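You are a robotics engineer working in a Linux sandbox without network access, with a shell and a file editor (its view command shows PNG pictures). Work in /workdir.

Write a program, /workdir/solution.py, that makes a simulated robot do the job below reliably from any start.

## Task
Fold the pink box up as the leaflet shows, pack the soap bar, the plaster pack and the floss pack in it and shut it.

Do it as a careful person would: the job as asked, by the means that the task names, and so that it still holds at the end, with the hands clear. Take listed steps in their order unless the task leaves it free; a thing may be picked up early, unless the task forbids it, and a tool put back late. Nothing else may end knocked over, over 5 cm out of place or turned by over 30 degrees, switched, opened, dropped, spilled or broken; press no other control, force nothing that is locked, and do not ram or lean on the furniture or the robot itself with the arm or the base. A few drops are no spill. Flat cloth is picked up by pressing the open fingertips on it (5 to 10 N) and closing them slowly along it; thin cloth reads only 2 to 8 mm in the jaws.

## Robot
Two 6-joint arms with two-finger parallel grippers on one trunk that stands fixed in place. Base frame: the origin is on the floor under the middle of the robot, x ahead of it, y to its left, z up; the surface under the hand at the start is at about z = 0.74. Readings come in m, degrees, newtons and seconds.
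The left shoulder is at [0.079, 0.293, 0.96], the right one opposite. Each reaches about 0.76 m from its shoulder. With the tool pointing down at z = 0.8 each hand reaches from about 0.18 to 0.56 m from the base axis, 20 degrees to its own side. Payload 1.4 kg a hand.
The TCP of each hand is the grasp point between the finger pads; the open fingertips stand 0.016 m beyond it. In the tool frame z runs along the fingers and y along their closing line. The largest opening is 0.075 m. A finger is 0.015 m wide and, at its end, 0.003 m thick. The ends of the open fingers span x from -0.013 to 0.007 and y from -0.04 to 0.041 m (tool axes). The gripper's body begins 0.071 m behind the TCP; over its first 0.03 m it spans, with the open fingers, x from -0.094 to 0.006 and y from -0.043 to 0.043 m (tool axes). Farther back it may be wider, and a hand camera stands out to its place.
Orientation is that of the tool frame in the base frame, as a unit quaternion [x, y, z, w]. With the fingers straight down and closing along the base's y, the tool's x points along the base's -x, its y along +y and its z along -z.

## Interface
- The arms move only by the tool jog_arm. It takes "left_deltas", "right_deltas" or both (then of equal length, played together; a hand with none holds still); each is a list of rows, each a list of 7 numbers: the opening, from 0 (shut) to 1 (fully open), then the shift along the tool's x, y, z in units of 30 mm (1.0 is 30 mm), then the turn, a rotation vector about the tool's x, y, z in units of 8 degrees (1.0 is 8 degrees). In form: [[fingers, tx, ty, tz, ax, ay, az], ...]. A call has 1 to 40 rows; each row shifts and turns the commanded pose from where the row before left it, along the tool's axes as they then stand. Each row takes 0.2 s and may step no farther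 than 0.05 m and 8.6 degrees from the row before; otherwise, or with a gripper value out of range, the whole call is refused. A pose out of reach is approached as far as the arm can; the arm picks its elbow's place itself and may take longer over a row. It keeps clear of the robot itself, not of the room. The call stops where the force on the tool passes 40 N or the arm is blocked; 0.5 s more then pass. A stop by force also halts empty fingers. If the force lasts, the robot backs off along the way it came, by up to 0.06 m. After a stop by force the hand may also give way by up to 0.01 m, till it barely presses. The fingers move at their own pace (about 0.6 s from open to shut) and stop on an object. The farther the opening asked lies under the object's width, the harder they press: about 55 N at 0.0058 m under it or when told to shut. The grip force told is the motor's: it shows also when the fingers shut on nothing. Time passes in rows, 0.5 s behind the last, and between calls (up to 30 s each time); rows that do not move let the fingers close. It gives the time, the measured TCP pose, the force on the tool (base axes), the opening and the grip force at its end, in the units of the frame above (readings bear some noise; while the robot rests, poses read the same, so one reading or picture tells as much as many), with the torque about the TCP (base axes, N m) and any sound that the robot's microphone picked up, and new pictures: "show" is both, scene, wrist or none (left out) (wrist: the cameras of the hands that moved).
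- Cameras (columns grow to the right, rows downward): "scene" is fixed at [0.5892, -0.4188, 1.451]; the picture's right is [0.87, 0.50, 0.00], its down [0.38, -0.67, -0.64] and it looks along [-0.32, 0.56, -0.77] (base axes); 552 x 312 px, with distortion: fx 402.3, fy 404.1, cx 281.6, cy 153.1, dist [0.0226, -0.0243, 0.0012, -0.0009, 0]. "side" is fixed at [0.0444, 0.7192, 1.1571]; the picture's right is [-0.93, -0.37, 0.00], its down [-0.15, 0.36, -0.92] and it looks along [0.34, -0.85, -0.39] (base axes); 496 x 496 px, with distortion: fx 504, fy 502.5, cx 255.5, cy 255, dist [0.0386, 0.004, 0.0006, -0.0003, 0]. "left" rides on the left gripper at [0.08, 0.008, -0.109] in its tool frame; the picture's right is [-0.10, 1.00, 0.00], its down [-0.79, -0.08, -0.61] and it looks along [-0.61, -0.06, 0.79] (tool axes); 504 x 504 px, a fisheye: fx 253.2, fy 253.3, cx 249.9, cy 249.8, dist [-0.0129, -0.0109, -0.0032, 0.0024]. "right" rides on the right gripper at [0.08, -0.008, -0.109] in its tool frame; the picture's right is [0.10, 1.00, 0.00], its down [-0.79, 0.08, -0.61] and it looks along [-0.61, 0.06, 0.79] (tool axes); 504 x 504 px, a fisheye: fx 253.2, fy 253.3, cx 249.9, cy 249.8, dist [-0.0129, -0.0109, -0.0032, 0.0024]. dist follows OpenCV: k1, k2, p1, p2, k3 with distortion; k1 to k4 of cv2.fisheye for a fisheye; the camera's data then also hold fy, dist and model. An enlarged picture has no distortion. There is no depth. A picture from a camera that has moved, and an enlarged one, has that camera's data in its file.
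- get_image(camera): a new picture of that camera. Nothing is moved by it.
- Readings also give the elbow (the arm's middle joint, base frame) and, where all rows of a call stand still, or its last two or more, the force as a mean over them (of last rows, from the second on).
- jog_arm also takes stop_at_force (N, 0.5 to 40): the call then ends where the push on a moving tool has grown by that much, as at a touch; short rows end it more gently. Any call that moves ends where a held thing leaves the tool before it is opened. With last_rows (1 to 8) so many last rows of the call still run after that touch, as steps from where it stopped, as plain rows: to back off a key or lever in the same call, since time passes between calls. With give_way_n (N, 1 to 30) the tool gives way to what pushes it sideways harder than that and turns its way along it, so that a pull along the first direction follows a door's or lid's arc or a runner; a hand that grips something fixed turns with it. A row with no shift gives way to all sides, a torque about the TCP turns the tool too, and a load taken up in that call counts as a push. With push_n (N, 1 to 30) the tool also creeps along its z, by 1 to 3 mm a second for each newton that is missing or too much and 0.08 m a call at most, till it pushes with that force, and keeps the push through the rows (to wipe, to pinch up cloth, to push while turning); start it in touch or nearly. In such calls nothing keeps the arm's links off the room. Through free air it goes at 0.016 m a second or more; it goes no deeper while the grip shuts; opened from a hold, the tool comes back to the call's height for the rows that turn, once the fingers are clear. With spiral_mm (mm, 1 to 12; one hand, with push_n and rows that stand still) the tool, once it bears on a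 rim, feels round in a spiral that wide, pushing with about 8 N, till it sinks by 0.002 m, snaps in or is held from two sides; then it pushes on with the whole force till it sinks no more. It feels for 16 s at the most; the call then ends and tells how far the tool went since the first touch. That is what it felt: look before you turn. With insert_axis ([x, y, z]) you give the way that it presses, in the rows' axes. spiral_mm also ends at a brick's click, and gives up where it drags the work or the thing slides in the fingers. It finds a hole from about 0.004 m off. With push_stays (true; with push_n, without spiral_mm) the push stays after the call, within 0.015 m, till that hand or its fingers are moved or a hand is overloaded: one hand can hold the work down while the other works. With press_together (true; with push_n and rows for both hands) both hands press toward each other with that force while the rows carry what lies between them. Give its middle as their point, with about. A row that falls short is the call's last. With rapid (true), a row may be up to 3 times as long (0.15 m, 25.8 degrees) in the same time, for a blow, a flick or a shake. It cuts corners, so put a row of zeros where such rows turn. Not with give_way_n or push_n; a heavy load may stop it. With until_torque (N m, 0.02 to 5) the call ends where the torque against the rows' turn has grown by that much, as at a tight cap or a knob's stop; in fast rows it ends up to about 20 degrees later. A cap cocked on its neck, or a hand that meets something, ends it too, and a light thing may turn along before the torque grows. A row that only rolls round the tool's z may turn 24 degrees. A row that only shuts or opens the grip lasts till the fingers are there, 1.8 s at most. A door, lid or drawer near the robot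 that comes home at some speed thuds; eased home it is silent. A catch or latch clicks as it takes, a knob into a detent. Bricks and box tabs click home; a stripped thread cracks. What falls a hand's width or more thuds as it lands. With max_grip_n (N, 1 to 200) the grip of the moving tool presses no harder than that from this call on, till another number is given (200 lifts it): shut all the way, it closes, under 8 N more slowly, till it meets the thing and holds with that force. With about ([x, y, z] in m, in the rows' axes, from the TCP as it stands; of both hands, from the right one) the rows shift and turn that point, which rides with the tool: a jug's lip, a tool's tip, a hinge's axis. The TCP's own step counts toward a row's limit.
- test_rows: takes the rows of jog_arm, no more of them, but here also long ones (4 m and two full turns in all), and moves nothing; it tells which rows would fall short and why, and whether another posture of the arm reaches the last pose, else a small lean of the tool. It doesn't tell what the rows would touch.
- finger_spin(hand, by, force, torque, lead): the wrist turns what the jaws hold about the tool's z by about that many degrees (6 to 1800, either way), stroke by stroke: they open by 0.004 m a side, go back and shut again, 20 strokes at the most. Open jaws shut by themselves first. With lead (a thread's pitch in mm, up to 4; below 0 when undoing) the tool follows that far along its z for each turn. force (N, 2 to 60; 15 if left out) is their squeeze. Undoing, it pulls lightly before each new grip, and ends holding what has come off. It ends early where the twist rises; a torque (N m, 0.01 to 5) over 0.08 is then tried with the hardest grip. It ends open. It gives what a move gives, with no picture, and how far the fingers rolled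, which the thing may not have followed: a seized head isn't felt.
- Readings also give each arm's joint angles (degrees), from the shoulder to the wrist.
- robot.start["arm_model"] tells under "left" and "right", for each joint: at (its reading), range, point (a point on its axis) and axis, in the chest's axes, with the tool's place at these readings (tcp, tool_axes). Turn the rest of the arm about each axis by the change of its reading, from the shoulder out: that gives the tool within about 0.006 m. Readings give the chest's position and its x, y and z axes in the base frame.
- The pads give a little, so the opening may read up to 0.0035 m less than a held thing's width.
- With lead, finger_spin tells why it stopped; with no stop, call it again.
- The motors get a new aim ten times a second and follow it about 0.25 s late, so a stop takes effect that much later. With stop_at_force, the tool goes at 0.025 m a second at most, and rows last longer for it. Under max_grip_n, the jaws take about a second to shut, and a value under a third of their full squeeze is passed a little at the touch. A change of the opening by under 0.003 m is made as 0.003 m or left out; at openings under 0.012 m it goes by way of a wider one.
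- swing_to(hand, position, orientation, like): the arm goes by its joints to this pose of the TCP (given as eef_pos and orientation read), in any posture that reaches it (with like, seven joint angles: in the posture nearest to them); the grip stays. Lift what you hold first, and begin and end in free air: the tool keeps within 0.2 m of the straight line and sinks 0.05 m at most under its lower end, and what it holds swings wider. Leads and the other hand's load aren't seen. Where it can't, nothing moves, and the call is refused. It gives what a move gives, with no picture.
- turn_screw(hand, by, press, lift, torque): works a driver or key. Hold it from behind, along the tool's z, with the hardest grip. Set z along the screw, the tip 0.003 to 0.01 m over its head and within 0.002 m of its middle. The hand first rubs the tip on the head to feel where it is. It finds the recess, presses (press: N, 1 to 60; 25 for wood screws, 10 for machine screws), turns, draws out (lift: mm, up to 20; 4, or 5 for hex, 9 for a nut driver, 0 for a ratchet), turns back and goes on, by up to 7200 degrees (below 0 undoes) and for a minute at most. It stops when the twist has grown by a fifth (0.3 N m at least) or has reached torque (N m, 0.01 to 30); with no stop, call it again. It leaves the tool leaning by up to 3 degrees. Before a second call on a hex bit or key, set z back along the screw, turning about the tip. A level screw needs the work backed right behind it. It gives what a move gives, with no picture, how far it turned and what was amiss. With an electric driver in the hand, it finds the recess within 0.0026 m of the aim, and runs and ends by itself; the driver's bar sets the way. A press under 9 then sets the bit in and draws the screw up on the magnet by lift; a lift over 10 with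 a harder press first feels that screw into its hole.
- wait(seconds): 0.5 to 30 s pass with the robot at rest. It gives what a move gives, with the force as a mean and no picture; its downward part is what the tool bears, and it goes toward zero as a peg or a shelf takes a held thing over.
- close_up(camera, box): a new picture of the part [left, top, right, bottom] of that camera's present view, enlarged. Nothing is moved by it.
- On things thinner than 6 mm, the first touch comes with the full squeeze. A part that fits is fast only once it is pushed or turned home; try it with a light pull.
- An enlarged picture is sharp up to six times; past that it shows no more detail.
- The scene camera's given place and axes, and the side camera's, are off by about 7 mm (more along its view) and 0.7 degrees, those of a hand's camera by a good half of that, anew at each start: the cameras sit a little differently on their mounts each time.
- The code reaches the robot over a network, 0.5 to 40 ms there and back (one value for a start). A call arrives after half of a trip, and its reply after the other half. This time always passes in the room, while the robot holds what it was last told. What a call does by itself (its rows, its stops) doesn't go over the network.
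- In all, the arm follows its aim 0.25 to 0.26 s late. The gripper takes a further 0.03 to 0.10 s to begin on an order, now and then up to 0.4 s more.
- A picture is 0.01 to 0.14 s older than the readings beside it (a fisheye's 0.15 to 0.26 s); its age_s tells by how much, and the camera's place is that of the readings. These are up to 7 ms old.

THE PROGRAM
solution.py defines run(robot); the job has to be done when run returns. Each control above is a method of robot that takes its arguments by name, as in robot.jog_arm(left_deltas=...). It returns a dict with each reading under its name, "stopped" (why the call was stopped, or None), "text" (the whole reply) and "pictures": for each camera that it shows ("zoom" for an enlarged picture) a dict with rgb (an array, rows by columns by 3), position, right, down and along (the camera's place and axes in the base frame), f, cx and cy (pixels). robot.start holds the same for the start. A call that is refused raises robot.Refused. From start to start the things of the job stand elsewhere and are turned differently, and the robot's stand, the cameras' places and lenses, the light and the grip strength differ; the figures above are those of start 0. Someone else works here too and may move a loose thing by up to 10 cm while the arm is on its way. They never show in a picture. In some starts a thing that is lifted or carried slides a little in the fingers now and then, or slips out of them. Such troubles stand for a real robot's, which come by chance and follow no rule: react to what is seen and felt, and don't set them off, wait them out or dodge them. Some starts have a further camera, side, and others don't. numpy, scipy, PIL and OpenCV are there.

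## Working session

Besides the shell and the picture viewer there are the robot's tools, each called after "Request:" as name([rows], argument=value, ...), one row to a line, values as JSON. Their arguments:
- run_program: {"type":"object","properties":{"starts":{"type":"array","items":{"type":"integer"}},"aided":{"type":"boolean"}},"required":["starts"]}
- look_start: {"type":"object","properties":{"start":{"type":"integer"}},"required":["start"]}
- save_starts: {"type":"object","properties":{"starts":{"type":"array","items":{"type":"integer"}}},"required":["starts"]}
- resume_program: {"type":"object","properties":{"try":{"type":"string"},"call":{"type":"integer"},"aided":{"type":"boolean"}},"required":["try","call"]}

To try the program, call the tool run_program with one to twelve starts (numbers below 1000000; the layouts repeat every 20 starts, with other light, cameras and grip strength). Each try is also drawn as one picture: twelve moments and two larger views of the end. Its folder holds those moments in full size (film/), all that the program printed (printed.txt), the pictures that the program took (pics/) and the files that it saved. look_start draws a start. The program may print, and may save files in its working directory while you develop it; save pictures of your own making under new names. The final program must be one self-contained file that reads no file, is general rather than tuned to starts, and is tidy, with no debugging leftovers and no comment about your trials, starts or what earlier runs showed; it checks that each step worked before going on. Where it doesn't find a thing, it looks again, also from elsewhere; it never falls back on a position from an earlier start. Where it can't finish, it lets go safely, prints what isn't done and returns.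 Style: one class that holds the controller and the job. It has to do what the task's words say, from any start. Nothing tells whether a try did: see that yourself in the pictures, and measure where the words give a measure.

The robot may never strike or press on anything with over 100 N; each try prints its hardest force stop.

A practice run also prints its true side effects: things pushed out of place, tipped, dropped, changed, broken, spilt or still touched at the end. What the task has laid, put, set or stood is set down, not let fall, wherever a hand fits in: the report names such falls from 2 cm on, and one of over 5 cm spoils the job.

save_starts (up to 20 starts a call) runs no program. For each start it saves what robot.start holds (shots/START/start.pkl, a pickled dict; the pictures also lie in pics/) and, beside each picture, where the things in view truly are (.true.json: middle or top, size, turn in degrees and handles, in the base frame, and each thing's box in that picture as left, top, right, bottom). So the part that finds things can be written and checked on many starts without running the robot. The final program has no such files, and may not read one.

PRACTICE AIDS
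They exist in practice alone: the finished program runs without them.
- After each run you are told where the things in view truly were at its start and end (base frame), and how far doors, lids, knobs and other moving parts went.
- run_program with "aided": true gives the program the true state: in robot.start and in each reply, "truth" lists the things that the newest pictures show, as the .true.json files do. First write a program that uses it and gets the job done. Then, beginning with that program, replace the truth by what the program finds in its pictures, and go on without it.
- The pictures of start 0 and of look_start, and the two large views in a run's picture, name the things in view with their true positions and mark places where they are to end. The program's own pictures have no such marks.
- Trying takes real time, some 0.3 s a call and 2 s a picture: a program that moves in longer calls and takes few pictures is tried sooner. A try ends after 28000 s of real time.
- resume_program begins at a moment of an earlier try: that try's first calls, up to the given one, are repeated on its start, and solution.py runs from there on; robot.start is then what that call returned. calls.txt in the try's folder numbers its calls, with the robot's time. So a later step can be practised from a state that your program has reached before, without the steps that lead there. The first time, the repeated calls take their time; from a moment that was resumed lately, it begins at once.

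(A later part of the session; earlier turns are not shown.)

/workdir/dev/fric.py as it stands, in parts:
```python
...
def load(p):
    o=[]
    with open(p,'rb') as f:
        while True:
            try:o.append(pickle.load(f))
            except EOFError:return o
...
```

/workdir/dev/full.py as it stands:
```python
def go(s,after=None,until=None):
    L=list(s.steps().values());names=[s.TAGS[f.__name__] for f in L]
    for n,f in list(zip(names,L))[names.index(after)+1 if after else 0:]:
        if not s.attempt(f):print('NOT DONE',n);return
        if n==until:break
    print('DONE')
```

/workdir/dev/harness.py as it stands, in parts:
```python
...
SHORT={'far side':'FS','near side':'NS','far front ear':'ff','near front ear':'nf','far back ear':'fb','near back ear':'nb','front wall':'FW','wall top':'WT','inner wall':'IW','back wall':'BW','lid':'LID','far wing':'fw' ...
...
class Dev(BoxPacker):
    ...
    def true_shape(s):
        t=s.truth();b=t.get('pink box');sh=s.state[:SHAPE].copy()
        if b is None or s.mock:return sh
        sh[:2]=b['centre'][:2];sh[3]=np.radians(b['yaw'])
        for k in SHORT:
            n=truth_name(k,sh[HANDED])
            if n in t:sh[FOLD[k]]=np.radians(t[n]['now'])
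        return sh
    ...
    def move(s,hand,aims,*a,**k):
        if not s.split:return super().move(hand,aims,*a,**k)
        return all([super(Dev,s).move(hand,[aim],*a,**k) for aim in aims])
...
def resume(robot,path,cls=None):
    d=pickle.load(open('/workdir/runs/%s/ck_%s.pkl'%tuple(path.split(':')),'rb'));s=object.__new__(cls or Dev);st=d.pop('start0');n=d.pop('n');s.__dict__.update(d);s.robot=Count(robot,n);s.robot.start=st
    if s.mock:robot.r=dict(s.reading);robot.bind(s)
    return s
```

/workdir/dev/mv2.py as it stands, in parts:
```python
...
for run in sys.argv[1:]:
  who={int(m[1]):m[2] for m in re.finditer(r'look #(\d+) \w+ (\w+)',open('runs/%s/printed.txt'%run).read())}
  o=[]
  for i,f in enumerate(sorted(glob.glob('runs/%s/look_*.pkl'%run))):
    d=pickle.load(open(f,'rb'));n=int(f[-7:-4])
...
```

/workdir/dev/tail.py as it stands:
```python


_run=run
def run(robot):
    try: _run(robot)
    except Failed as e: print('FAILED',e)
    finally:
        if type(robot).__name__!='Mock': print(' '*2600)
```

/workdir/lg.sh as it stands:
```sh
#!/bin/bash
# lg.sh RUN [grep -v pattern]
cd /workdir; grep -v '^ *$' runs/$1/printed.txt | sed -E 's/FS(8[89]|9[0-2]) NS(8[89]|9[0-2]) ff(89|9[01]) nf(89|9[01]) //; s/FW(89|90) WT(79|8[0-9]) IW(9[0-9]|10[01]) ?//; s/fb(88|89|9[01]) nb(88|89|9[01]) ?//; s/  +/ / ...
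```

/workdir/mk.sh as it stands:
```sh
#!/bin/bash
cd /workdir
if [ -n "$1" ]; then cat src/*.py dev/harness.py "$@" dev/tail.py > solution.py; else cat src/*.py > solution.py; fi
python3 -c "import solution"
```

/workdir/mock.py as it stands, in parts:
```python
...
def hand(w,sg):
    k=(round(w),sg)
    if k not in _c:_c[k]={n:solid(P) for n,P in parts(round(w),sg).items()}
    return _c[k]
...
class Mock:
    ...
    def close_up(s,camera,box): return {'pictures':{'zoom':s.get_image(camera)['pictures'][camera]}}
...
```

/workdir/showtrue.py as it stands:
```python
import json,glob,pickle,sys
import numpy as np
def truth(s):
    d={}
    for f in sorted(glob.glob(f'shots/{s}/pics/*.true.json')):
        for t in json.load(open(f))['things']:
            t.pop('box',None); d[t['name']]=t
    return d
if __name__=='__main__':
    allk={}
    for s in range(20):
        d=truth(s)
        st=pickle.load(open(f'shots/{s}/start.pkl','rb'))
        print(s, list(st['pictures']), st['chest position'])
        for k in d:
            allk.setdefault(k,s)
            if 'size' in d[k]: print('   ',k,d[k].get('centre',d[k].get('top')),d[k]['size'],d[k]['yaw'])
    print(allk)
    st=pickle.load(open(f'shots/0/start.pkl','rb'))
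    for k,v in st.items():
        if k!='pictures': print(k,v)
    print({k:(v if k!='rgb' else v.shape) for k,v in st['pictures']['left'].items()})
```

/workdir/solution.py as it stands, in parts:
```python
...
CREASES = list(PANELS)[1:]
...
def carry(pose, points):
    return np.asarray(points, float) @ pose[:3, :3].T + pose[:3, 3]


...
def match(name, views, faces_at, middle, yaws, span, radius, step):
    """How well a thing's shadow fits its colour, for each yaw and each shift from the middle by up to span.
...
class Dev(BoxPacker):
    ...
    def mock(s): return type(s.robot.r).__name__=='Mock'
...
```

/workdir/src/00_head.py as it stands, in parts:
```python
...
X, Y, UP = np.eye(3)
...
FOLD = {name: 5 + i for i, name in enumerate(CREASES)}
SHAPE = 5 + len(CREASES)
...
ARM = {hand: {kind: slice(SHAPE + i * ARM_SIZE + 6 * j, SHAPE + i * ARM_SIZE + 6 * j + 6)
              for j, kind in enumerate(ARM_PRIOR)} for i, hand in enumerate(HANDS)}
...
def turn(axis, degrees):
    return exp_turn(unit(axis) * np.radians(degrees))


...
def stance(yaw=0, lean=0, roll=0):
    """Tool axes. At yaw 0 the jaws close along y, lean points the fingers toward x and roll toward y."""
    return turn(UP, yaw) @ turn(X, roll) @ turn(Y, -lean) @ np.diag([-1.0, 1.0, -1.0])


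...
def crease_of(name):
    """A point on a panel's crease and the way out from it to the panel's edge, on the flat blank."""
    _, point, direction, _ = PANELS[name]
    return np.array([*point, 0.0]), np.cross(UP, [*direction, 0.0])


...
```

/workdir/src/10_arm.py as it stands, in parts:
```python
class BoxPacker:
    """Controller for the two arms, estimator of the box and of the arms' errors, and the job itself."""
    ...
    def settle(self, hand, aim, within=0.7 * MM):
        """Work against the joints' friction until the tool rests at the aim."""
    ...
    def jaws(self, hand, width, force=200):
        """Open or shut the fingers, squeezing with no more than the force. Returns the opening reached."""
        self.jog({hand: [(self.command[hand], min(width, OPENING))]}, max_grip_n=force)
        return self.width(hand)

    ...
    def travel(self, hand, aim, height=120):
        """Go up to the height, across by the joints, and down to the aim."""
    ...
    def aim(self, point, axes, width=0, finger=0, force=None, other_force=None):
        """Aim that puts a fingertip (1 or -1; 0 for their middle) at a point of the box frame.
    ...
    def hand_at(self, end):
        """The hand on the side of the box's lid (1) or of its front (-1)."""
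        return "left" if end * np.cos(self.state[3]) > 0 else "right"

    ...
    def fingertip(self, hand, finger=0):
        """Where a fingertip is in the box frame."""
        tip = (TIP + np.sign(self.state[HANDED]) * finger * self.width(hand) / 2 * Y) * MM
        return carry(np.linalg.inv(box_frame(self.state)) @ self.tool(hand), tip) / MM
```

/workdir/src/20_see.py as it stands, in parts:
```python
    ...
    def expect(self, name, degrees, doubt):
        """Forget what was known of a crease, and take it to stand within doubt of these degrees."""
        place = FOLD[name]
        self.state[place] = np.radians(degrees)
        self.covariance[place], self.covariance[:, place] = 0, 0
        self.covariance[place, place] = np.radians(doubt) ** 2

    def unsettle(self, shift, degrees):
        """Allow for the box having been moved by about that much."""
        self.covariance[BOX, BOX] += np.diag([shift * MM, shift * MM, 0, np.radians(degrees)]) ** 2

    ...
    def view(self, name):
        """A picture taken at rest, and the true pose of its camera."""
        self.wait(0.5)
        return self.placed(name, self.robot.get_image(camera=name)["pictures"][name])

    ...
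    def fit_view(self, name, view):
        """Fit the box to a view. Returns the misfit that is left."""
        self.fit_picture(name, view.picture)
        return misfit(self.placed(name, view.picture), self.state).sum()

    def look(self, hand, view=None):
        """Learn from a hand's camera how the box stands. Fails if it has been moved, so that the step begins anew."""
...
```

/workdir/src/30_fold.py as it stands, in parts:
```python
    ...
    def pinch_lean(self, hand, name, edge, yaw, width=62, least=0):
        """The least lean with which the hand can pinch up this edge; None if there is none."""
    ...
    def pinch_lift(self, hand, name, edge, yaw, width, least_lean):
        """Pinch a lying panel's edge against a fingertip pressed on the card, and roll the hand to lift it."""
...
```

```bash
cd /workdir && cat > dev/body.py <<'EOF'
import pickle,sys,re,glob,numpy as np
sys.path.insert(0,'/workdir')
from solution import *
import mock
np.set_printoptions(precision=0,suppress=True,linewidth=200)
def clear(pose,w,h):
    o={}
    for n,(p,_) in mock.hand(w,1 if h=='left' else -1).items():
        q=carry(pose,p/1000)*1000
        d=np.c_[q[:,0]-170,np.abs(q[:,1])-450,np.maximum(800-q[:,2],q[:,2]-853)]
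        dd=np.where((d>0).any(1),np.linalg.norm(np.maximum(d,0),axis=1),d.max(1));o[n]=(dd.min(),q[dd.argmin()])
    n=min(o,key=lambda k:o[k][0]);return n,*o[n]
for run in sys.argv[1:]:
    f=open('runs/%s/jogs.pkl'%run,'rb');best=[];k=0
    while True:
        try:d=pickle.load(f)
        except EOFError:break
        r=d['reading']
        for h,rows in d['steps'].items():
            t=r.get(h+' hand out of reach, approached as far as the arm can')
            if t:
                i=int(re.match(r'row (\d+)',t)[1])-1;k+=1
                if i>0 and k%4==1:print(run,d['n'],d['who'],h,'prev %s %.0f %s'%clear(*rows[i-1],h),'| target %s %.0f %s'%clear(*rows[i],h),t[-32:])
            elif d['ok'] and d['n']<300 and k==0:best.append((min(clear(*row,h)[1] for row in rows[-1:]),d['n'],d['who']))
    print(run,'ok min',[(round(a),b,c) for a,b,c in sorted(best)[:4]])
EOF
python3 dev/body.py 058_start0 058_start1 058_start2 058_start6 051_start3
```

```text
058_start0 267 pinch_lift right prev cam -10 [ 160. -227.  835.] | target cam -12 [ 158. -229.  834.] hort by 0.005 m and 1.0 degrees)
058_start0 326 pinch_lift right prev cam -7 [ 163. -219.  841.] | target cam -10 [ 160. -221.  842.] hort by 0.006 m and 1.0 degrees)
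058_start0 465 pinch_lift right prev cam -6 [ 163. -212.  847.] | target cam -10 [ 160. -227.  842.] hort by 0.005 m and 1.0 degrees)
058_start0 ok min [(7, 133, 'pinch_lift'), (8, 148, 'pinch_lift'), (12, 126, 'pinch_lift'), (13, 129, 'pinch_lift')]
058_start1 286 pinch_lift left prev cam -9 [161. 214. 835.] | target cam -11 [159. 216. 835.] hort by 0.006 m and 1.0 degrees)
058_start1 340 pinch_lift left prev cam -8 [162. 204. 841.] | target cam -11 [159. 205. 841.] hort by 0.003 m and 1.0 degrees)
058_start1 427 pinch_lift left prev cam -10 [160. 205. 841.] | target cam -13 [157. 200. 838.] hort by 0.006 m and 1.0 degrees)
058_start1 512 pinch_lift left prev cam -9 [161. 205. 841.] | target cam -12 [157. 207. 841.] hort by 0.006 m and 1.0 degrees)
058_start1 580 pinch_lift left prev cam -8 [162. 200. 840.] | target cam -11 [159. 202. 840.] hort by 0.004 m and 1.0 degrees)
058_start1 ok min [(1, 162, 'pinch_lift'), (1, 145, 'pinch_lift'), (5, 161, 'pinch_lift'), (5, 160, 'pinch_lift')]
058_start2 385 pinch_lift right prev cam -10 [ 160. -227.  843.] | target cam -12 [ 158. -230.  833.] hort by 0.006 m and 1.0 degrees)
058_start2 443 pinch_lift right prev cam -9 [ 161. -207.  843.] | target cam -10 [ 160. -209.  833.] hort by 0.004 m and 1.0 degrees)
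058_start2 513 pinch_lift right prev cam -10 [ 160. -200.  842.] | target cam -11 [ 159. -202.  832.] hort by 0.005 m and 1.0 degrees)
058_start2 581 pinch_lift right prev cam -11 [ 158. -196.  842.] | target cam -12 [ 158. -199.  832.] hort by 0.006 m and 1.0 degrees)
058_start2 649 pinch_lift right prev cam -11 [ 158. -193.  842.] | target cam -13 [ 157. -195.  832.] hort by 0.006 m and 1.0 degrees)
058_start2 ok min [(13, 264, 'pinch_lift'), (23, 31, 'calibrate'), (24, 263, 'pinch_lift'), (24, 262, 'pinch_lift')]
058_start6 154 pinch_lift right prev root1 -3 [167.  -8. 807.] | target root1 -4 [165.  -9. 804.] hort by 0.004 m and 1.0 degrees)
058_start6 184 pinch_lift right prev root1 -4 [166.  -8. 805.] | target root1 -2 [164.  -9. 802.] hort by 0.004 m and 1.0 degrees)
058_start6 212 pinch_lift right prev root1 -4 [166.  -8. 805.] | target root1 -2 [164.  -9. 802.] hort by 0.005 m and 1.0 degrees)
058_start6 255 pinch_lift right prev root1 -4 [166.  -8. 805.] | target root1 -2 [164.  -8. 802.] hort by 0.005 m and 1.0 degrees)
058_start6 281 pinch_lift right prev root1 -5 [165.  -7. 805.] | target root1 -2 [163.  -8. 802.] hort by 0.005 m and 1.0 degrees)
058_start6 ok min [(-7, 100, 'press_on'), (7, 150, 'pinch_lift'), (9, 151, 'pinch_lift'), (9, 147, 'pinch_lift')]
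051_start3 ok min [(-5, 195, 'jaws'), (-5, 194, 'pinch_lift'), (-4, 182, 'jaws'), (-4, 181, 'pinch_lift')]
```

```bash
cd /workdir && cat > dev/pin.py <<'EOF'
import pickle,glob,sys,re,numpy as np
sys.path.insert(0,'/workdir')
from solution import *
np.set_printoptions(precision=0,suppress=True,linewidth=200)
for run in sys.argv[1:]:
    who={int(m[1]):m[2] for m in re.finditer(r'look #(\d+) \w+ (\w+)',open('runs/%s/printed.txt'%run).read())}
    J=[];f=open('runs/%s/jogs.pkl'%run,'rb')
    while True:
        try:J.append(pickle.load(f))
        except EOFError:break
    L={int(f[-7:-4]):f for f in sorted(glob.glob('runs/%s/look_*.pkl'%run))};ns=sorted(L);o=[]
    for a,b in zip(ns,ns[1:]):
        if who.get(a)!='pinch_lift':continue
        A,B=pickle.load(open(L[a],'rb')),pickle.load(open(L[b],'rb'));h=A['name']
        js=[d for d in J if a<d['n']<b]
        jw=[d for d in js if d['who']=='jaws']
        if not jw:continue
        i=js.index(jw[0]);ch=np.degrees(B['true'][5:]-A['true'][5:]);k=np.abs(ch).argmax()
        w=[d['reading'][h+'_width']*1000 for d in js[i-1:i+3]]
        if not js[i-1]['ok']:o.append('#%d X'%a);continue
        o.append('#%d %s %.0f>%.0f w%s mv%.0f'%(a,''.join(x[0] for x in CREASES[k].split()),np.degrees(A['true'][5+k]),np.degrees(B['true'][5+k]),'/'.join('%.0f'%x for x in w),np.linalg.norm(B['true'][:2]-A['true'][:2])*1000))
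    print(run,'; '.join(x for x in o if not x.endswith('X')))
EOF
python3 dev/pin.py 058_start{0,1,2,4,6,8} 051_start{3,5,9}
```

```text
058_start0 #59 fs 0>13 w62/57/41/3 mv1; #128 ns 0>11 w61/55/35/3 mv3; #145 ns 11>22 w62/56/46/27 mv4
058_start1 #59 fs -0>7 w62/56/25/3 mv2; #76 fs 7>18 w62/57/45/25 mv5; #142 ns 0>8 w62/58/30/2 mv1; #157 ns 8>12 w62/56/47/60 mv4
058_start2 #59 fs 0>4 w61/58/27/2 mv2; #76 fs 4>4 w61/56/1/2 mv1; #91 fs 4>5 w61/56/24/2 mv2; #107 fs 5>6 w61/54/17/2 mv1; #123 fs 6>6 w61/53/26/2 mv3; #154 fs 6>9 w62/55/26/2 mv2; #170 fs 9>7 w61/55/20/2 mv6; #185 fs 7>8 w61/56/4/2 mv4; #200 fs 8>11 w61/53/45/57 mv2; #259 ns 0>12 w62/58/36/2 mv2
058_start4 #73 ns 0>15 w62/53/45/25 mv1; #125 fs 0>10 w62/58/35/2 mv2; #140 fs 10>22 w61/57/45/34 mv6; #275 wt -0>7 w69/64/52/31 mv3; #290 wt 7>10 w69/62/49/36 mv4
058_start6 #59 fs 0>10 w62/57/36/2 mv0; #74 fs 10>23 w62/57/44/32 mv6; #291 ns 0>9 w62/56/31/2 mv1; #320 ns 9>10 w62/56/20/2 mv2; #335 ns 10>10 w62/56/46/61 mv5; #352 ns 10>20 w62/56/45/29 mv3; #454 wt -0>4 w69/62/49/22 mv1; #470 iw 4>12 w69/57/48/28 mv1; #580 f 0>16 w54/50/37/20 mv2; #616 fw 0>14 w55/51/33/2 mv1; #633 fw 14>26 w53/50/36/27 mv3; #690 nw 0>16 w55/48/37/26 mv3
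058_start8 #59 ns 0>16 w61/57/45/2 mv2; #126 fs 0>8 w62/59/17/3 mv4; #143 fs 8>20 w61/56/45/13 mv3; #249 wt -0>4 w69/63/49/5 mv8; #264 wt 4>8 w69/62/49/21 mv1; #392 f 0>9 w54/51/30/2 mv2; #407 f 9>21 w54/48/37/21 mv3; #444 fw 0>11 w54/52/33/2 mv2; #461 fw 11>23 w54/50/37/22 mv4; #518 nw 0>12 w55/49/15/2 mv2; #535 nw 12>23 w54/48/37/22 mv6
051_start3 #40 fs 0>16 w62/58/49/2 mv2; #94 ns 0>12 w62/58/48/2 mv5; #176 iw 0>9 w69/63/51/32 mv3; #191 iw 9>19 w68/62/50/29 mv3; #294 f 0>17 w54/51/41/17 mv4; #325 fw 0>16 w54/50/40/20 mv3; #389 nw 0>16 w55/50/37/19 mv2
051_start5 #40 fs 0>4 w62/57/31/2 mv3; #54 fs 4>12 w62/57/41/2 mv1; #97 ns 0>11 w62/57/28/2 mv1; #112 ns 11>23 w61/57/44/18 mv4; #195 iw -0>6 w68/60/49/29 mv1; #210 iw 6>12 w69/58/48/28 mv1
051_start9 #40 ns 0>15 w61/57/50/2 mv1; #82 fs 0>16 w62/59/50/2 mv2; #165 iw -0>7 w69/63/52/32 mv2; #179 iw 7>15 w69/62/47/33 mv3; #273 f -0>17 w54/51/38/23 mv4; #304 fw 0>17 w54/51/37/21 mv2; #351 nw 0>16 w54/51/39/21 mv6
```

```bash
cd /workdir && cat > dev/pz.py <<'EOF'
def seen_tips(s,hand,tag):
    st,cv=s.state.copy(),s.covariance.copy();a=[s.fingertip(hand,f) for f in(-1,1)]
    sh=s.true_shape();s.state[5:SHAPE]=sh[5:]
    p=ARM[hand]['local'];s.covariance[p,p]+=np.diag([0.01,0.01,0.01,0.03,0.03,0.03])**2;s.unsettle(2,1)
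    v=BoxPacker.view(s,hand);s.state[5:SHAPE]=s.true_shape()[5:];m=BoxPacker.fit_view(s,hand,v)
    b=[s.fingertip(hand,f) for f in(-1,1)]
    print('#%d %s read'%(s.robot.n,tag),*a,'seen',*b,'m%.0f w%.1f g%.0f F%s'%(m*1000,s.width(hand),s.reading[hand+'_grip_force'],np.round(s.reading[hand+'_force'])),' '.join('%s%.1f'%(SHORT[k],np.degrees(s.state[FOLD[k]])) for k in SHORT if 0.02<abs(s.state[FOLD[k]])<1.2))
    s.state,s.covariance=st,cv
EOF
cat > dev/a1.py <<'EOF'
def run(robot):
    s=resume(robot,'058_start2:cal');s.verbose=0
    hand,name=s.hand_at(-1),'far side';edge=np.array([135.4,-55,0]);yaw=90;width=62
    outward = crease_of(name)[1]
    outer, beyond = round(outward @ turn(UP, yaw) @ Y), edge + 4 * outward
    inside, lean = beyond - width * outward + 3 * UP, s.pinch_lean(hand, name, edge, yaw, width, 0)
    print(lean,outer)
    level = stance(yaw, lean, -outer * 2.8)
    s.travel(hand, s.aim(beyond + 14 * UP, level, width, outer));s.look(hand)
    poised = s.aim(beyond + 7 * UP, level, width, outer)
    s.move(hand, [poised]);s.settle(hand, poised);seen_tips(s,hand,'poised')
    down=-UP
    s.move(hand, [s.aim(beyond, level, width, outer, -3 * UP)],6);seen_tips(s,hand,'touch')
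    s.move(hand, [s.aim(inside, level, width, -outer, 20 * down, -6 * UP)], 6);seen_tips(s,hand,'pressed')
    width = s.jaws(hand, 2, 17);seen_tips(s,hand,'shut');robot.close_up(camera=hand,box=[130,150,380,400])
    inside = np.r_[s.fingertip(hand, -outer)[:2], 3]
    for roll in (4,10,14, 18,22, 26, 34):
        s.move(hand,[s.aim(inside, stance(yaw, lean, outer * roll), width, -outer, 24 * down, 4 * UP)._replace(width=2)],10);seen_tips(s,hand,'roll%d'%roll)
EOF
./mk.sh dev/full.py dev/pz.py dev/a1.py
```

```text
(no output)
```

Request:
resume_program(try="058_start2", call=56, aided=true)

```text
start 2: the program ran to its end; ended at 122 s after 38 calls; force stops 0; side effects: postbox is still touched; picture: runs/059_start2/film.png
truly, at the start (base frame, m): pink box middle [0.304, -0.175, 0.741], turned 6.0 degrees; soap bar middle [0.504, 0.048, 0.75], turned -94.0 degrees; pink box inside top [0.304, -0.174, 0.743], turned 6.0 degrees; plaster pack middle [0.5, -0.296, 0.749], turned 111.0 degrees; floss pack middle [0.489, -0.121, 0.749], turned -79.0 degrees; pink box lid middle [0.284, 0.031, 0.741], turned to 0.0 degrees (shut 90.0, open 0.0); pink box front wall middle [0.315, -0.281, 0.741], turned to -0.0 degrees (shut 90.0, open 0.0); pink box wall top middle [0.317, -0.309, 0.741], turned to -0.0 degrees (shut 90.0, open 0.0); pink box back wall middle [0.294, -0.07, 0.741], turned to -0.0 degrees (shut 90.0, open 0.0); pink box left lid wing middle [0.184, 0.024, 0.741], turned to 0.0 degrees (shut 90.0, open 0.0); pink box inner wall middle [0.32, -0.336, 0.741], turned to 0.0 degrees (shut 90.0, open 0.0); pink box left front ear middle [0.204, -0.293, 0.741], turned to -0.0 degrees (shut 90.0, open 0.0); pink box lid flap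 middle [0.275, 0.127, 0.741], turned to 0.0 degrees (shut 90.0, open 0.0); pink box right front ear middle [0.425, -0.271, 0.741], turned to -0.0 degrees (shut 90.0, open 0.0); pink box right lid wing middle [0.384, 0.044, 0.741], turned to 0.0 degrees (shut 90.0, open 0.0); pink box left back ear middle [0.184, -0.081, 0.741], turned to 0.0 degrees (shut 90.0, open 0.0)
truly, at the end (base frame, m): pink box middle [0.308, -0.175, 0.742], turned 6.0 degrees; soap bar middle [0.504, 0.048, 0.75], turned -94.0 degrees; pink box inside top [0.308, -0.173, 0.743], turned 6.0 degrees; plaster pack middle [0.5, -0.296, 0.749], turned 111.0 degrees; floss pack middle [0.489, -0.121, 0.749], turned -79.0 degrees; pink box right side middle [0.419, -0.164, 0.743], turned to 3.2 degrees (shut 90.0, open 0.0); pink box right front ear middle [0.429, -0.271, 0.743], turned to 0.0 degrees (shut 90.0, open 0.0); pink box front wall middle [0.319, -0.281, 0.742], turned to 0.0 degrees (shut 90.0, open 0.0); pink box wall top middle [0.321, -0.308, 0.742], turned to 0.0 degrees (shut 90.0, open 0.0); pink box inner wall middle [0.324, -0.336, 0.742], turned to 0.0 degrees (shut 90.0, open 0.0); pink box right back ear middle [0.408, -0.059, 0.743], turned to 0.0 degrees (shut 90.0, open 0.0); pink box back wall middle [0.297, -0.069, 0.742], turned to 0.0 degrees (shut 90.0, open 0.0); pink box left side middle [0.197, -0.186, 0.742], turned to 0.0 degrees (shut 90.0, open 0.0); pink box left front ear middle [0.208, -0.293, 0.742], turned to 0.1 degrees (shut 90.0, open 0.0); pink box left back ear middle [0.187, -0.081, 0.742], turned to 0.2 degrees (shut 90.0, open 0.0); spare wheel middle [0.44, -0.47, 0.752], turned 0.0 degrees
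truly, parts that move: pink box lid turns from 90 (shut) to 0 (open) degrees: 0 at the start, 0 to 0 on the way, 0 at the end; pink box front wall turns from 90 (shut) to 0 (open) degrees: -0 at the start, -0 to -0 on the way, 0 at the end; pink box wall top turns from 90 (shut) to 0 (open) degrees: -0 at the start, -0 to -0 on the way, 0 at the end; pink box back wall turns from 90 (shut) to 0 (open) degrees: -0 at the start, -0 to -0 on the way, 0 at the end; pink box left lid wing turns from 90 (shut) to 0 (open) degrees: 0 at the start, 0 to 0 on the way, 0 at the end; pink box inner wall turns from 90 (shut) to 0 (open) degrees: 0 at the start, 0 to 0 on the way, 0 at the end; pink box left front ear turns from 90 (shut) to 0 (open) degrees: -0 at the start, -0 to 0.1 on the way, 0.1 at the end; pink box lid flap turns from 90 (shut) to 0 (open) degrees: 0 at the start, 0 to 0 on the way, 0 at the end
```

```bash
cd /workdir && W=220 ./lg.sh $(ls runs | tail -1)
```

```text
0 -1
#63 poised read [138.7 -54.8 6.9] [77.1 -54.7 9.9] seen [138.7 -54.5 7.6] [77.1 -54.6 10.6] m4 w61.6 g0 F[-1. -1. 0.] 
#66 touch read [137. -54.8 0.7] [75.7 -54.7 4.1] seen [137.2 -54.9 2. ] [75.7 -54.9 5.2] m4 w61.6 g0 F[1. 1. 5.] 
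#69 pressed read [136.1 -54.2 -1.6] [75.4 -53.8 1.6] seen [137.1 -54.9 1.8] [76.4 -54.6 4.5] m4 w60.8 g0 F[-5. -1. 28.] 
#72 shut read [134.6 -53.8 -1.5] [77.9 -53.6 1.5] seen [134.7 -55. 1.8] [78. -54.6 4.5] m4 w56.8 g14 F[1. 0. 28.] 
#75 roll4 read [134.1 -53.8 6.5] [77.8 -53.4 2.4] seen [134.1 -55. 8.8] [77.9 -54.7 4.4] m18 w56.4 g14 F[0. -1. 22.] FS8.5
#78 roll10 read [132.8 -53.9 11.9] [77.6 -53.6 2.6] seen [133.1 -55. 14. ] [77.9 -54.6 4.4] m18 w56.0 g14 F[0. 0. 21.] FS15.1
#81 roll14 read [115.2 -55.1 10.1] [82. -54.7 2.6] seen [100.4 -54.4 7.8] [82.8 -54.2 4.1] m3 w18.0 g0 F[-3. -0. 21.] FS3.2
#84 roll18 read [87.5 -54.7 3.3] [85.8 -54.7 2.9] seen [84.8 -54.2 4.7] [83.2 -54.2 4.3] m3 w1.6 g0 F[-1. 0. 20.] FS3.2
#87 roll22 read [86.7 -53.9 3.2] [85.1 -53.9 2.7] seen [84.6 -54.2 4.8] [83.1 -54.2 4.3] m2 w1.6 g0 F[-1. 1. 18.] FS3.2
#90 roll26 read [85.7 -54.2 3.2] [84.2 -54.2 2.6] seen [84.5 -54.2 4.9] [83. -54.2 4.3] m2 w1.6 g0 F[-1. -1. 18.] FS3.2
#93 roll34 read [83.1 -54.3 2.8] [82. -54.2 2.2] seen [83.9 -54. 5.1] [82.9 -54. 4.5] m1 w1.2 g0 F[2. -1. 14.] FS3.2
```

```bash
cd /workdir && python3 - <<'EOF'
import pickle,numpy as np
np.set_printoptions(precision=0,suppress=True)
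for run in ['058_start%d'%i for i in (0,1,2,4,6,8)]+['051_start%d'%i for i in (3,5,9)]:
    J=[];f=open('runs/%s/jogs.pkl'%run,'rb')
    while True:
        try:J.append(pickle.load(f))
        except EOFError:break
    o=[]
    for i,d in enumerate(J):
        if d['who']=='jaws' and J[i-1]['who']=='pinch_lift' and J[i-1]['ok'] and list(d['steps'].values())[0][0][1]==2 and len(o)<4:
            h=list(d['steps'])[0];r,r2=d['reading'],J[i+1]['reading']
            o.append('#%d g%.1f w%.0f F%s>g%.1f w%.0f F%s'%(d['n'],r[h+'_grip_force'],r[h+'_width']*1000,np.array(r[h+'_force']),r2[h+'_grip_force'],r2[h+'_width']*1000,np.array(r2[h+'_force'])))
    print(run[3:],' | '.join(o).replace('. ',' ').replace('.]',']'))
EOF
```

```text
_start0 #65 g15.6 w57 F[-0  0 30]>g0.2 w41 F[-0 -0 20] | #134 g15.4 w55 F[-2 -1 30]>g0.0 w35 F[-2  1 20] | #149 g13.8 w56 F[-3  0 30]>g6.2 w46 F[-6 -1 22]
_start1 #65 g13.2 w56 F[-0  1 28]>g0.0 w25 F[-1 -1 20] | #82 g16.1 w57 F[-1 -0 26]>g16.7 w45 F[-0 -1 20] | #146 g15.3 w58 F[-2  1 27]>g0.0 w30 F[-2  2 20] | #163 g14.9 w56 F[-2  0 26]>g0.0 w47 F[ 0 -1 -0]
_start2 #65 g14.7 w58 F[-1 -0 28]>g0.0 w27 F[ 1  0 16] | #80 g14.3 w56 F[ 0  0 27]>g0.1 w1 F[-1 -0 17] | #96 g14.8 w56 F[ 1  1 27]>g0.0 w24 F[ 0 -0 17] | #112 g14.1 w54 F[ 1  1 28]>g0.1 w17 F[ 0  1 17]
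_start4 #77 g13.7 w53 F[-4  0 29]>g14.7 w45 F[-6 -1 21] | #129 g14.1 w58 F[ 1  1 27]>g0.0 w35 F[-0 -0 19] | #146 g14.2 w57 F[ 0  1 27]>g14.2 w45 F[ 2  0 18] | #279 g14.4 w64 F[ 0  1 28]>g4.6 w52 F[ 2  0 19]
_start6 #63 g14.6 w57 F[-1 -1 26]>g0.0 w36 F[ 1  0 18] | #80 g12.2 w57 F[-0  1 26]>g14.4 w44 F[ 2  1 19] | #295 g12.3 w56 F[-2  0 23]>g0.0 w31 F[-3 -1 18] | #324 g14.5 w56 F[-3 -0 22]>g0.1 w20 F[-4 -3 16]
_start8 #65 g14.7 w57 F[-6  0 28]>g17.0 w45 F[-5  0 21] | #132 g11.2 w59 F[-1  1 27]>g0.0 w17 F[-2  2 17] | #149 g13.7 w56 F[-0  1 27]>g15.4 w45 F[-0  1 20] | #253 g13.6 w63 F[-1  1 27]>g0.1 w49 F[ 2  1 17]
_start3 #46 g14.6 w58 F[-1 -0 31]>g0.0 w49 F[-1  1 23] | #98 g15.0 w58 F[-4 -0 30]>g5.3 w48 F[-5 -2 16] | #182 g14.1 w63 F[-2 -0 31]>g5.8 w51 F[ 2 -0 19] | #195 g13.4 w62 F[-1 -1 30]>g6.7 w50 F[ 1  0 23]
_start5 #45 g14.3 w57 F[ 0  1 29]>g0.1 w31 F[-0  0 18] | #59 g13.2 w57 F[ 1 -0 29]>g0.1 w41 F[-0  0 19] | #103 g13.1 w57 F[-3  1 30]>g0.2 w28 F[-4 -1 21] | #118 g15.4 w57 F[-4  1 30]>g14.5 w44 F[-6 -2 22]
_start9 #44 g13.7 w57 F[-2  1 31]>g8.0 w50 F[-4  1 21] | #88 g14.8 w59 F[ 1  2 28]>g5.1 w50 F[ 1  0 19] | #170 g13.6 w63 F[-1  1 27]>g6.1 w52 F[ 2 -1 20] | #184 g14.2 w62 F[-0  1 27]>g14.2 w47 F[ 0  1 19]
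```

```bash
cd /workdir && cat > dev/a1.py <<'EOF'
def trial(s,name,width,grip,press,y=-55):
    hand=s.hand_at(-1);edge=np.array([135.4*(1 if name[0]=='f' else -1),y,0]);yaw=90
    outward = crease_of(name)[1]
    outer, beyond = round(outward @ turn(UP, yaw) @ Y), edge + 4 * outward
    inside, lean = beyond - width * outward + 3 * UP, s.pinch_lean(hand, name, edge, yaw, width, 0)
    level = stance(yaw, lean, -outer * 2.8)
    s.travel(hand, s.aim(beyond + 14 * UP, level, width, outer));s.look(hand)
    poised = s.aim(beyond + 7 * UP, level, width, outer)
    s.move(hand, [poised]);s.settle(hand, poised)
    down=-UP
    s.move(hand, [s.aim(beyond, level, width, outer, -3 * UP),s.aim(inside, level, width, -outer, 20 * down, -6 * UP)], 6)
    width = s.jaws(hand, 2, grip);seen_tips(s,hand,'shut')
    inside = np.r_[s.fingertip(hand, -outer)[:2], 3]
    for roll in (4,8,12,16,20,24,28,32):
        s.move(hand,[s.aim(inside, stance(yaw, lean, outer * roll), width, -outer, press * down, 4 * UP)._replace(width=2)],10);seen_tips(s,hand,'roll%d'%roll)
        if s.width(hand)<30:break
def run(robot):
    s=resume(robot,'058_start2:cal');s.verbose=0
    trial(s,'far side',74,17,24)
EOF
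./mk.sh dev/full.py dev/pz.py dev/a1.py
```

```text
(no output)
```

Request:
resume_program(try="058_start2", call=56, aided=true)

```text
start 2: the program ran to its end; ended at 111 s after 21 calls; force stops 1, the hardest at 40 N; side effects: postbox is still touched; picture: runs/060_start2/film.png
truly, at the start (base frame, m): pink box middle [0.304, -0.175, 0.741], turned 6.0 degrees; soap bar middle [0.504, 0.048, 0.75], turned -94.0 degrees; pink box inside top [0.304, -0.174, 0.743], turned 6.0 degrees; plaster pack middle [0.5, -0.296, 0.749], turned 111.0 degrees; floss pack middle [0.489, -0.121, 0.749], turned -79.0 degrees; pink box lid middle [0.284, 0.031, 0.741], turned to 0.0 degrees (shut 90.0, open 0.0); pink box front wall middle [0.315, -0.281, 0.741], turned to -0.0 degrees (shut 90.0, open 0.0); pink box wall top middle [0.317, -0.309, 0.741], turned to -0.0 degrees (shut 90.0, open 0.0); pink box back wall middle [0.294, -0.07, 0.741], turned to -0.0 degrees (shut 90.0, open 0.0); pink box left lid wing middle [0.184, 0.024, 0.741], turned to 0.0 degrees (shut 90.0, open 0.0); pink box inner wall middle [0.32, -0.336, 0.741], turned to 0.0 degrees (shut 90.0, open 0.0); pink box left front ear middle [0.204, -0.293, 0.741], turned to -0.0 degrees (shut 90.0, open 0.0); pink box lid flap middle [0.275, 0.127, 0.741], turned to 0.0 degrees (shut 90.0, open 0.0); pink box right front ear middle [0.425, -0.271, 0.741], turned to -0.0 degrees (shut 90.0, open 0.0); pink box right lid wing middle [0.384, 0.044, 0.741], turned to 0.0 degrees (shut 90.0, open 0.0); pink box left back ear middle [0.184, -0.081, 0.741], turned to 0.0 degrees (shut 90.0, open 0.0)
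truly, at the end (base frame, m): pink box middle [0.31, -0.175, 0.741], turned 6.0 degrees; soap bar middle [0.504, 0.048, 0.75], turned -94.0 degrees; pink box inside top [0.309, -0.174, 0.743], turned 6.0 degrees; plaster pack middle [0.5, -0.296, 0.749], turned 111.0 degrees; floss pack middle [0.489, -0.121, 0.749], turned -79.0 degrees; pink box right side middle [0.42, -0.164, 0.743], turned to 3.5 degrees (shut 90.0, open 0.0); pink box right front ear middle [0.431, -0.27, 0.743], turned to 0.0 degrees (shut 90.0, open 0.0); pink box front wall middle [0.321, -0.281, 0.742], turned to 0.1 degrees (shut 90.0, open 0.0); pink box wall top middle [0.324, -0.309, 0.742], turned to -0.0 degrees (shut 90.0, open 0.0); pink box inner wall middle [0.327, -0.336, 0.742], turned to -0.0 degrees (shut 90.0, open 0.0); pink box right back ear middle [0.409, -0.058, 0.743], turned to 0.0 degrees (shut 90.0, open 0.0); pink box back wall middle [0.298, -0.07, 0.742], turned to 0.0 degrees (shut 90.0, open 0.0); pink box left side middle [0.199, -0.187, 0.742], turned to 0.0 degrees (shut 90.0, open 0.0); pink box left front ear middle [0.211, -0.294, 0.742], turned to 0.0 degrees (shut 90.0, open 0.0); pink box left back ear middle [0.188, -0.082, 0.742], turned to 0.1 degrees (shut 90.0, open 0.0); spare wheel middle [0.44, -0.47, 0.752], turned 0.0 degrees
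truly, parts that move: pink box lid turns from 90 (shut) to 0 (open) degrees: 0 at the start, 0 to 0 on the way, 0 at the end; pink box front wall turns from 90 (shut) to 0 (open) degrees: -0 at the start, -0 to 0.2 on the way, 0.1 at the end; pink box wall top turns from 90 (shut) to 0 (open) degrees: -0 at the start, -0 to -0 on the way, -0 at the end; pink box back wall turns from 90 (shut) to 0 (open) degrees: -0 at the start, -0 to -0 on the way, 0 at the end; pink box left lid wing turns from 90 (shut) to 0 (open) degrees: 0 at the start, 0 to 0 on the way, 0 at the end; pink box inner wall turns from 90 (shut) to 0 (open) degrees: 0 at the start, 0 to 0 on the way, -0 at the end; pink box left front ear turns from 90 (shut) to 0 (open) degrees: -0 at the start, -0 to -0 on the way, 0 at the end; pink box lid flap turns from 90 (shut) to 0 (open) degrees: 0 at the start, 0 to 0 on the way, 0 at the end
```

```bash
cd /workdir && W=220 ./lg.sh $(ls runs | tail -1)
```

```text
#65 shut read [134.9 -54.2 -1.6] [69.4 -53.6 1.5] seen [134.7 -55.1 2. ] [69.1 -54.3 4.5] m3 w65.6 g14 F[-0. 0. 27.] 
#68 roll4 read [134.7 -53.7 6.9] [69.6 -53.1 2.2] seen [134. -55.2 9.5] [69. -54.4 4.4] m3 w65.2 g14 F[0. 0. 22.] FS9.5
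#71 roll8 read [133.5 -54. 11.3] [69.3 -53.4 2.4] seen [133.1 -55.2 13.7] [69. -54.4 4.4] m19 w64.8 g14 F[0. -0. 21.] FS14.6
106.0 #72 trial: R[103.5 -55.9 12.4] w61.2 g0 F[1 0 0] box(305 -176 6.0 t0) FS4 stopped in row 2 (right hand): the force on the tool passed its limit at 40 N (the readings are from after the stop); the commanded pose is 
#74 roll12 read [133.4 -56.1 18.9] [73.7 -55.8 5.8] seen [131.7 -55.6 18.7] [71.9 -55.1 5.7] m3 w61.2 g0 F[1. -1. 0.] FS3.5
#77 roll16 read [101.6 -54.5 9. ] [76.2 -54.1 2.7] seen [84.4 -54.1 6.4] [75.8 -53.9 4.4] m2 w8.8 g0 F[-2. -1. 22.] FS3.5
```

```bash
cd /workdir && sed -i "s/trial(s,'far side',74,17,24)/trial(s,'far side',58,28,24)/" dev/a1.py && ./mk.sh dev/full.py dev/pz.py dev/a1.py
```

```text
(no output)
```

Request:
resume_program(try="058_start2", call=56, aided=true)

```text
start 2: the program ran to its end; ended at 103 s after 14 calls; force stops 0; side effects: postbox right side is still touched; picture: runs/061_start2/film.png
truly, at the start (base frame, m): pink box middle [0.304, -0.175, 0.741], turned 6.0 degrees; soap bar middle [0.504, 0.048, 0.75], turned -94.0 degrees; pink box inside top [0.304, -0.174, 0.743], turned 6.0 degrees; plaster pack middle [0.5, -0.296, 0.749], turned 111.0 degrees; floss pack middle [0.489, -0.121, 0.749], turned -79.0 degrees; pink box lid middle [0.284, 0.031, 0.741], turned to 0.0 degrees (shut 90.0, open 0.0); pink box front wall middle [0.315, -0.281, 0.741], turned to -0.0 degrees (shut 90.0, open 0.0); pink box wall top middle [0.317, -0.309, 0.741], turned to -0.0 degrees (shut 90.0, open 0.0); pink box back wall middle [0.294, -0.07, 0.741], turned to -0.0 degrees (shut 90.0, open 0.0); pink box left lid wing middle [0.184, 0.024, 0.741], turned to 0.0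 degrees (shut 90.0, open 0.0); pink box inner wall middle [0.32, -0.336, 0.741], turned to 0.0 degrees (shut 90.0, open 0.0); pink box left front ear middle [0.204, -0.293, 0.741], turned to -0.0 degrees (shut 90.0, open 0.0); pink box lid flap middle [0.275, 0.127, 0.741], turned to 0.0 degrees (shut 90.0, open 0.0); pink box right front ear middle [0.425, -0.271, 0.741], turned to -0.0 degrees (shut 90.0, open 0.0); pink box right lid wing middle [0.384, 0.044, 0.741], turned to 0.0 degrees (shut 90.0, open 0.0); pink box left back ear middle [0.184, -0.081, 0.741], turned to 0.0 degrees (shut 90.0, open 0.0)
truly, at the end (base frame, m): pink box middle [0.306, -0.175, 0.741], turned 5.0 degrees; soap bar middle [0.504, 0.048, 0.75], turned -94.0 degrees; pink box inside top [0.306, -0.173, 0.743], turned 5.0 degrees; plaster pack middle [0.5, -0.296, 0.749], turned 111.0 degrees; floss pack middle [0.489, -0.121, 0.749], turned -79.0 degrees; pink box right side middle [0.417, -0.165, 0.741], turned to 0.1 degrees (shut 90.0, open 0.0); pink box right front ear middle [0.426, -0.272, 0.741], turned to 0.1 degrees (shut 90.0, open 0.0); pink box front wall middle [0.316, -0.281, 0.742], turned to 0.7 degrees (shut 90.0, open 0.0); pink box wall top middle [0.318, -0.308, 0.742], turned to -0.0 degrees (shut 90.0, open 0.0); pink box inner wall middle [0.321, -0.336, 0.742], turned to -0.0 degrees (shut 90.0, open 0.0); pink box right back ear middle [0.407, -0.06, 0.742], turned to 0.1 degrees (shut 90.0, open 0.0); pink box back wall middle [0.296, -0.069, 0.742], turned to 0.0 degrees (shut 90.0, open 0.0); pink box left side middle [0.195, -0.185, 0.742], turned to -0.0 degrees (shut 90.0, open 0.0); pink box left front ear middle [0.205, -0.292, 0.741], turned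 to 0.0 degrees (shut 90.0, open 0.0); spare wheel middle [0.44, -0.47, 0.752], turned 0.0 degrees; pink box left back ear middle [0.186, -0.08, 0.742], turned to 0.0 degrees (shut 90.0, open 0.0)
truly, parts that move: pink box lid turns from 90 (shut) to 0 (open) degrees: 0 at the start, 0 to 0 on the way, 0 at the end; pink box front wall turns from 90 (shut) to 0 (open) degrees: -0 at the start, -0 to 0.7 on the way, 0.7 at the end; pink box wall top turns from 90 (shut) to 0 (open) degrees: -0 at the start, -0 to -0 on the way, -0 at the end; pink box back wall turns from 90 (shut) to 0 (open) degrees: -0 at the start, -0 to -0 on the way, 0 at the end; pink box left lid wing turns from 90 (shut) to 0 (open) degrees: 0 at the start, 0 to 0 on the way, 0 at the end; pink box inner wall turns from 90 (shut) to 0 (open) degrees: 0 at the start, 0 to 0 on the way, -0 at the end; pink box left front ear turns from 90 (shut) to 0 (open) degrees: -0 at the start, -0 to -0 on the way, 0 at the end; pink box lid flap turns from 90 (shut) to 0 (open) degrees: 0 at the start, 0 to 0 on the way, 0 at the end
```

```bash
cd /workdir && W=220 ./lg.sh $(ls runs | tail -1)
```

```text
#67 shut read [132.7 -54.3 -1.4] [84.5 -54.3 1.4] seen [134.5 -54.7 2. ] [86.4 -54.7 4.4] m4 w48.2 g24 F[1. 1. 27.] 
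#70 roll4 read [106.4 -54.8 2.7] [91.2 -54.7 2. ] seen [98.5 -53.8 4.6] [89.9 -53.8 4.4] m4 w8.6 g1 F[-2. 1. 22.] 
```

```bash
cd /workdir && ls runs/059_start2/pics | grep png | tr '\n' ' '; python3 - <<'EOF'
import glob,cv2,numpy as np
z=sorted(glob.glob('/workdir/runs/059_start2/pics/*zoom*.png'))[0];a=cv2.imread(z);print(a.shape)
L=sorted(glob.glob('/workdir/runs/059_start2/pics/*right*.png'))
ims=[cv2.resize(cv2.imread(f)[170:330,140:400],None,fx=2,fy=2,interpolation=cv2.INTER_CUBIC) for f in L[-8:-4]]
cv2.imwrite('/workdir/pics/m.png',np.vstack([np.hstack(ims[:2]),np.hstack(ims[2:])]))
EOF
```

```text
072_right.png 076_right.png 080_right.png 083_right.png 087_right.png 088_zoom.png 091_right.png 095_right.png 098_right.png 102_right.png 105_right.png 108_right.png 112_right.png (504, 504, 3)
```

View /workdir/pics/m.png

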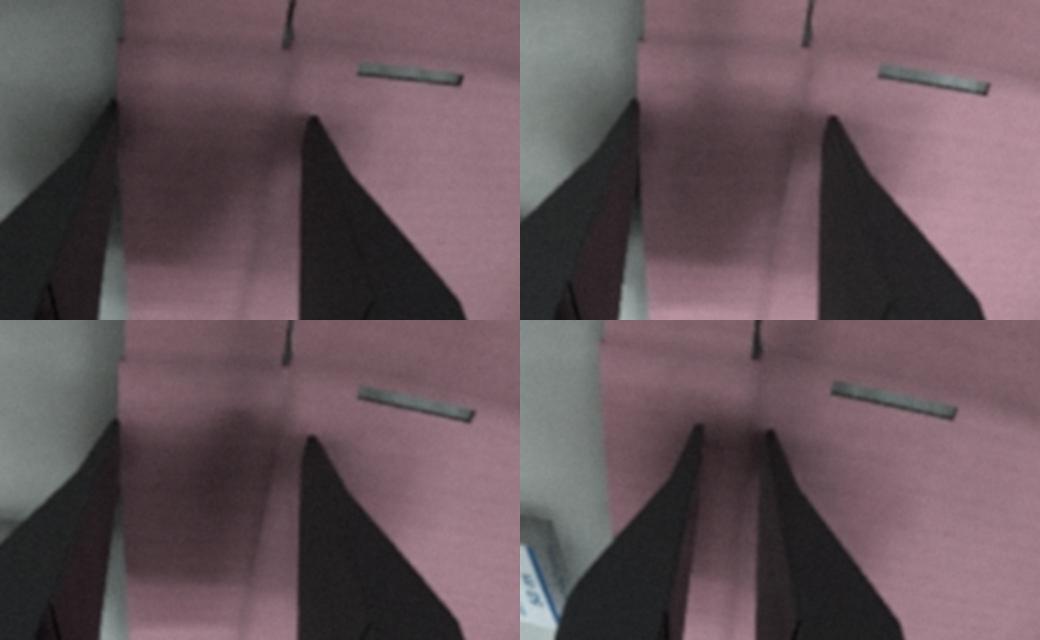

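```bash
cd /workdir && sed -i "s/trial(s,'far side',58,28,24)/trial(s,'far side',62,9,18)/" dev/a1.py && ./mk.sh dev/full.py dev/pz.py dev/a1.py
```

```text
(no output)
```

Request:
resume_program(try="058_start2", call=56, aided=true)

```text
start 2: the program ran to its end; ended at 109 s after 22 calls; force stops 0; side effects: postbox is still touched; picture: runs/062_start2/film.png
truly, at the start (base frame, m): pink box middle [0.304, -0.175, 0.741], turned 6.0 degrees; soap bar middle [0.504, 0.048, 0.75], turned -94.0 degrees; pink box inside top [0.304, -0.174, 0.743], turned 6.0 degrees; plaster pack middle [0.5, -0.296, 0.749], turned 111.0 degrees; floss pack middle [0.489, -0.121, 0.749], turned -79.0 degrees; pink box lid middle [0.284, 0.031, 0.741], turned to 0.0 degrees (shut 90.0, open 0.0); pink box front wall middle [0.315, -0.281, 0.741], turned to -0.0 degrees (shut 90.0, open 0.0); pink box wall top middle [0.317, -0.309, 0.741], turned to -0.0 degrees (shut 90.0, open 0.0); pink box back wall middle [0.294, -0.07, 0.741], turned to -0.0 degrees (shut 90.0, open 0.0); pink box left lid wing middle [0.184, 0.024, 0.741], turned to 0.0 degrees (shut 90.0, open 0.0); pink box inner wall middle [0.32, -0.336, 0.741], turned to 0.0 degrees (shut 90.0, open 0.0); pink box left front ear middle [0.204, -0.293, 0.741], turned to -0.0 degrees (shut 90.0, open 0.0); pink box lid flap middle [0.275, 0.127, 0.741], turned to 0.0 degrees (shut 90.0, open 0.0); pink box right front ear middle [0.425, -0.271, 0.741], turned to -0.0 degrees (shut 90.0, open 0.0); pink box right lid wing middle [0.384, 0.044, 0.741], turned to 0.0 degrees (shut 90.0, open 0.0); pink box left back ear middle [0.184, -0.081, 0.741], turned to 0.0 degrees (shut 90.0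, open 0.0)
truly, at the end (base frame, m): pink box middle [0.309, -0.176, 0.742], turned 6.0 degrees; soap bar middle [0.504, 0.048, 0.75], turned -94.0 degrees; pink box inside top [0.309, -0.174, 0.743], turned 6.0 degrees; plaster pack middle [0.5, -0.296, 0.749], turned 111.0 degrees; floss pack middle [0.489, -0.121, 0.749], turned -79.0 degrees; pink box right side middle [0.419, -0.164, 0.742], turned to 2.2 degrees (shut 90.0, open 0.0); pink box right front ear middle [0.431, -0.27, 0.742], turned to 0.0 degrees (shut 90.0, open 0.0); pink box front wall middle [0.32, -0.281, 0.742], turned to 0.0 degrees (shut 90.0, open 0.0); pink box wall top middle [0.323, -0.309, 0.742], turned to -0.0 degrees (shut 90.0, open 0.0); pink box inner wall middle [0.326, -0.336, 0.742], turned to -0.0 degrees (shut 90.0, open 0.0); pink box right back ear middle [0.408, -0.059, 0.742], turned to 0.0 degrees (shut 90.0, open 0.0); pink box back wall middle [0.298, -0.07, 0.742], turned to 0.0 degrees (shut 90.0, open 0.0); pink box left side middle [0.198, -0.187, 0.742], turned to 0.0 degrees (shut 90.0, open 0.0); pink box left front ear middle [0.21, -0.294, 0.742], turned to 0.0 degrees (shut 90.0, open 0.0); pink box left back ear middle [0.187, -0.082, 0.742], turned to 0.0 degrees (shut 90.0, open 0.0); spare wheel middle [0.44, -0.47, 0.752], turned 0.0 degrees
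truly, parts that move: pink box lid turns from 90 (shut) to 0 (open) degrees: 0 at the start, 0 to 0 on the way, 0 at the end; pink box front wall turns from 90 (shut) to 0 (open) degrees: -0 at the start, -0 to -0 on the way, 0 at the end; pink box wall top turns from 90 (shut) to 0 (open) degrees: -0 at the start, -0 to -0 on the way, -0 at the end; pink box back wall turns from 90 (shut) to 0 (open) degrees: -0 at the start, -0 to -0 on the way, 0 at the end; pink box left lid wing turns from 90 (shut) to 0 (open) degrees: 0 at the start, 0 to 0 on the way, 0 at the end; pink box inner wall turns from 90 (shut) to 0 (open) degrees: 0 at the start, 0 to 0 on the way, -0 at the end; pink box left front ear turns from 90 (shut) to 0 (open) degrees: -0 at the start, -0 to -0 on the way, 0 at the end; pink box lid flap turns from 90 (shut) to 0 (open) degrees: 0 at the start, 0 to 0 on the way, 0 at the end
```

```bash
cd /workdir && W=220 ./lg.sh $(ls runs | tail -1)
```

```text
#66 shut read [134.7 -54.2 -1.7] [76.6 -54. 1.4] seen [134.8 -54.9 1.8] [76.6 -54.7 4.5] m4 w58.2 g11 F[-1. 0. 27.] 
#69 roll4 read [134.8 -53.4 6.8] [77. -53.3 2.7] seen [134.2 -55. 8.7] [76.6 -54.7 4.4] m18 w57.8 g9 F[0. 0. 16.] FS8.4
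#72 roll8 read [133.6 -53.7 11. ] [76.6 -53.6 3. ] seen [133.5 -55. 12.7] [76.5 -54.7 4.4] m18 w57.6 g8 F[1. -0. 14.] FS13.2
#75 roll12 read [133. -54. 14.6] [76.8 -53.7 3. ] seen [132.6 -55. 16.1] [76.6 -54.7 4.4] m18 w57.2 g6 F[0. -0. 15.] FS16.9
#78 roll16 read [120.4 -55.2 14.1] [78.6 -54.9 2.9] seen [104. -54.6 10.8] [78.4 -54.3 4.2] m3 w26.4 g0 F[-2. 1. 12.] FS2.2
```

```bash
cd /workdir && python3 - <<'EOF'
s=open('dev/a1.py').read()
s=s.replace("seen_tips(s,hand,'shut')","seen_tips(s,hand,'shut');z()").replace("seen_tips(s,hand,'roll%d'%roll)","seen_tips(s,hand,'roll%d'%roll);z()").replace("    down=-UP\n","    down=-UP;z=lambda:s.robot.close_up(camera=hand,box=[155,180,239,264])\n")
s=s.replace("    trial(s,'far side',62,9,18)","    s.pinch_lift(s.hand_at(-1),'far side',np.array([135.4,-55,0]),90,62,0);s.expect('far side',5,5);s.unsettle(3,1);s.verbose=1\n    trial(s,'far side',62,17,24)")
open('dev/a1.py','w').write(s)
EOF
./mk.sh dev/full.py dev/pz.py dev/a1.py
```

```text
(no output)
```

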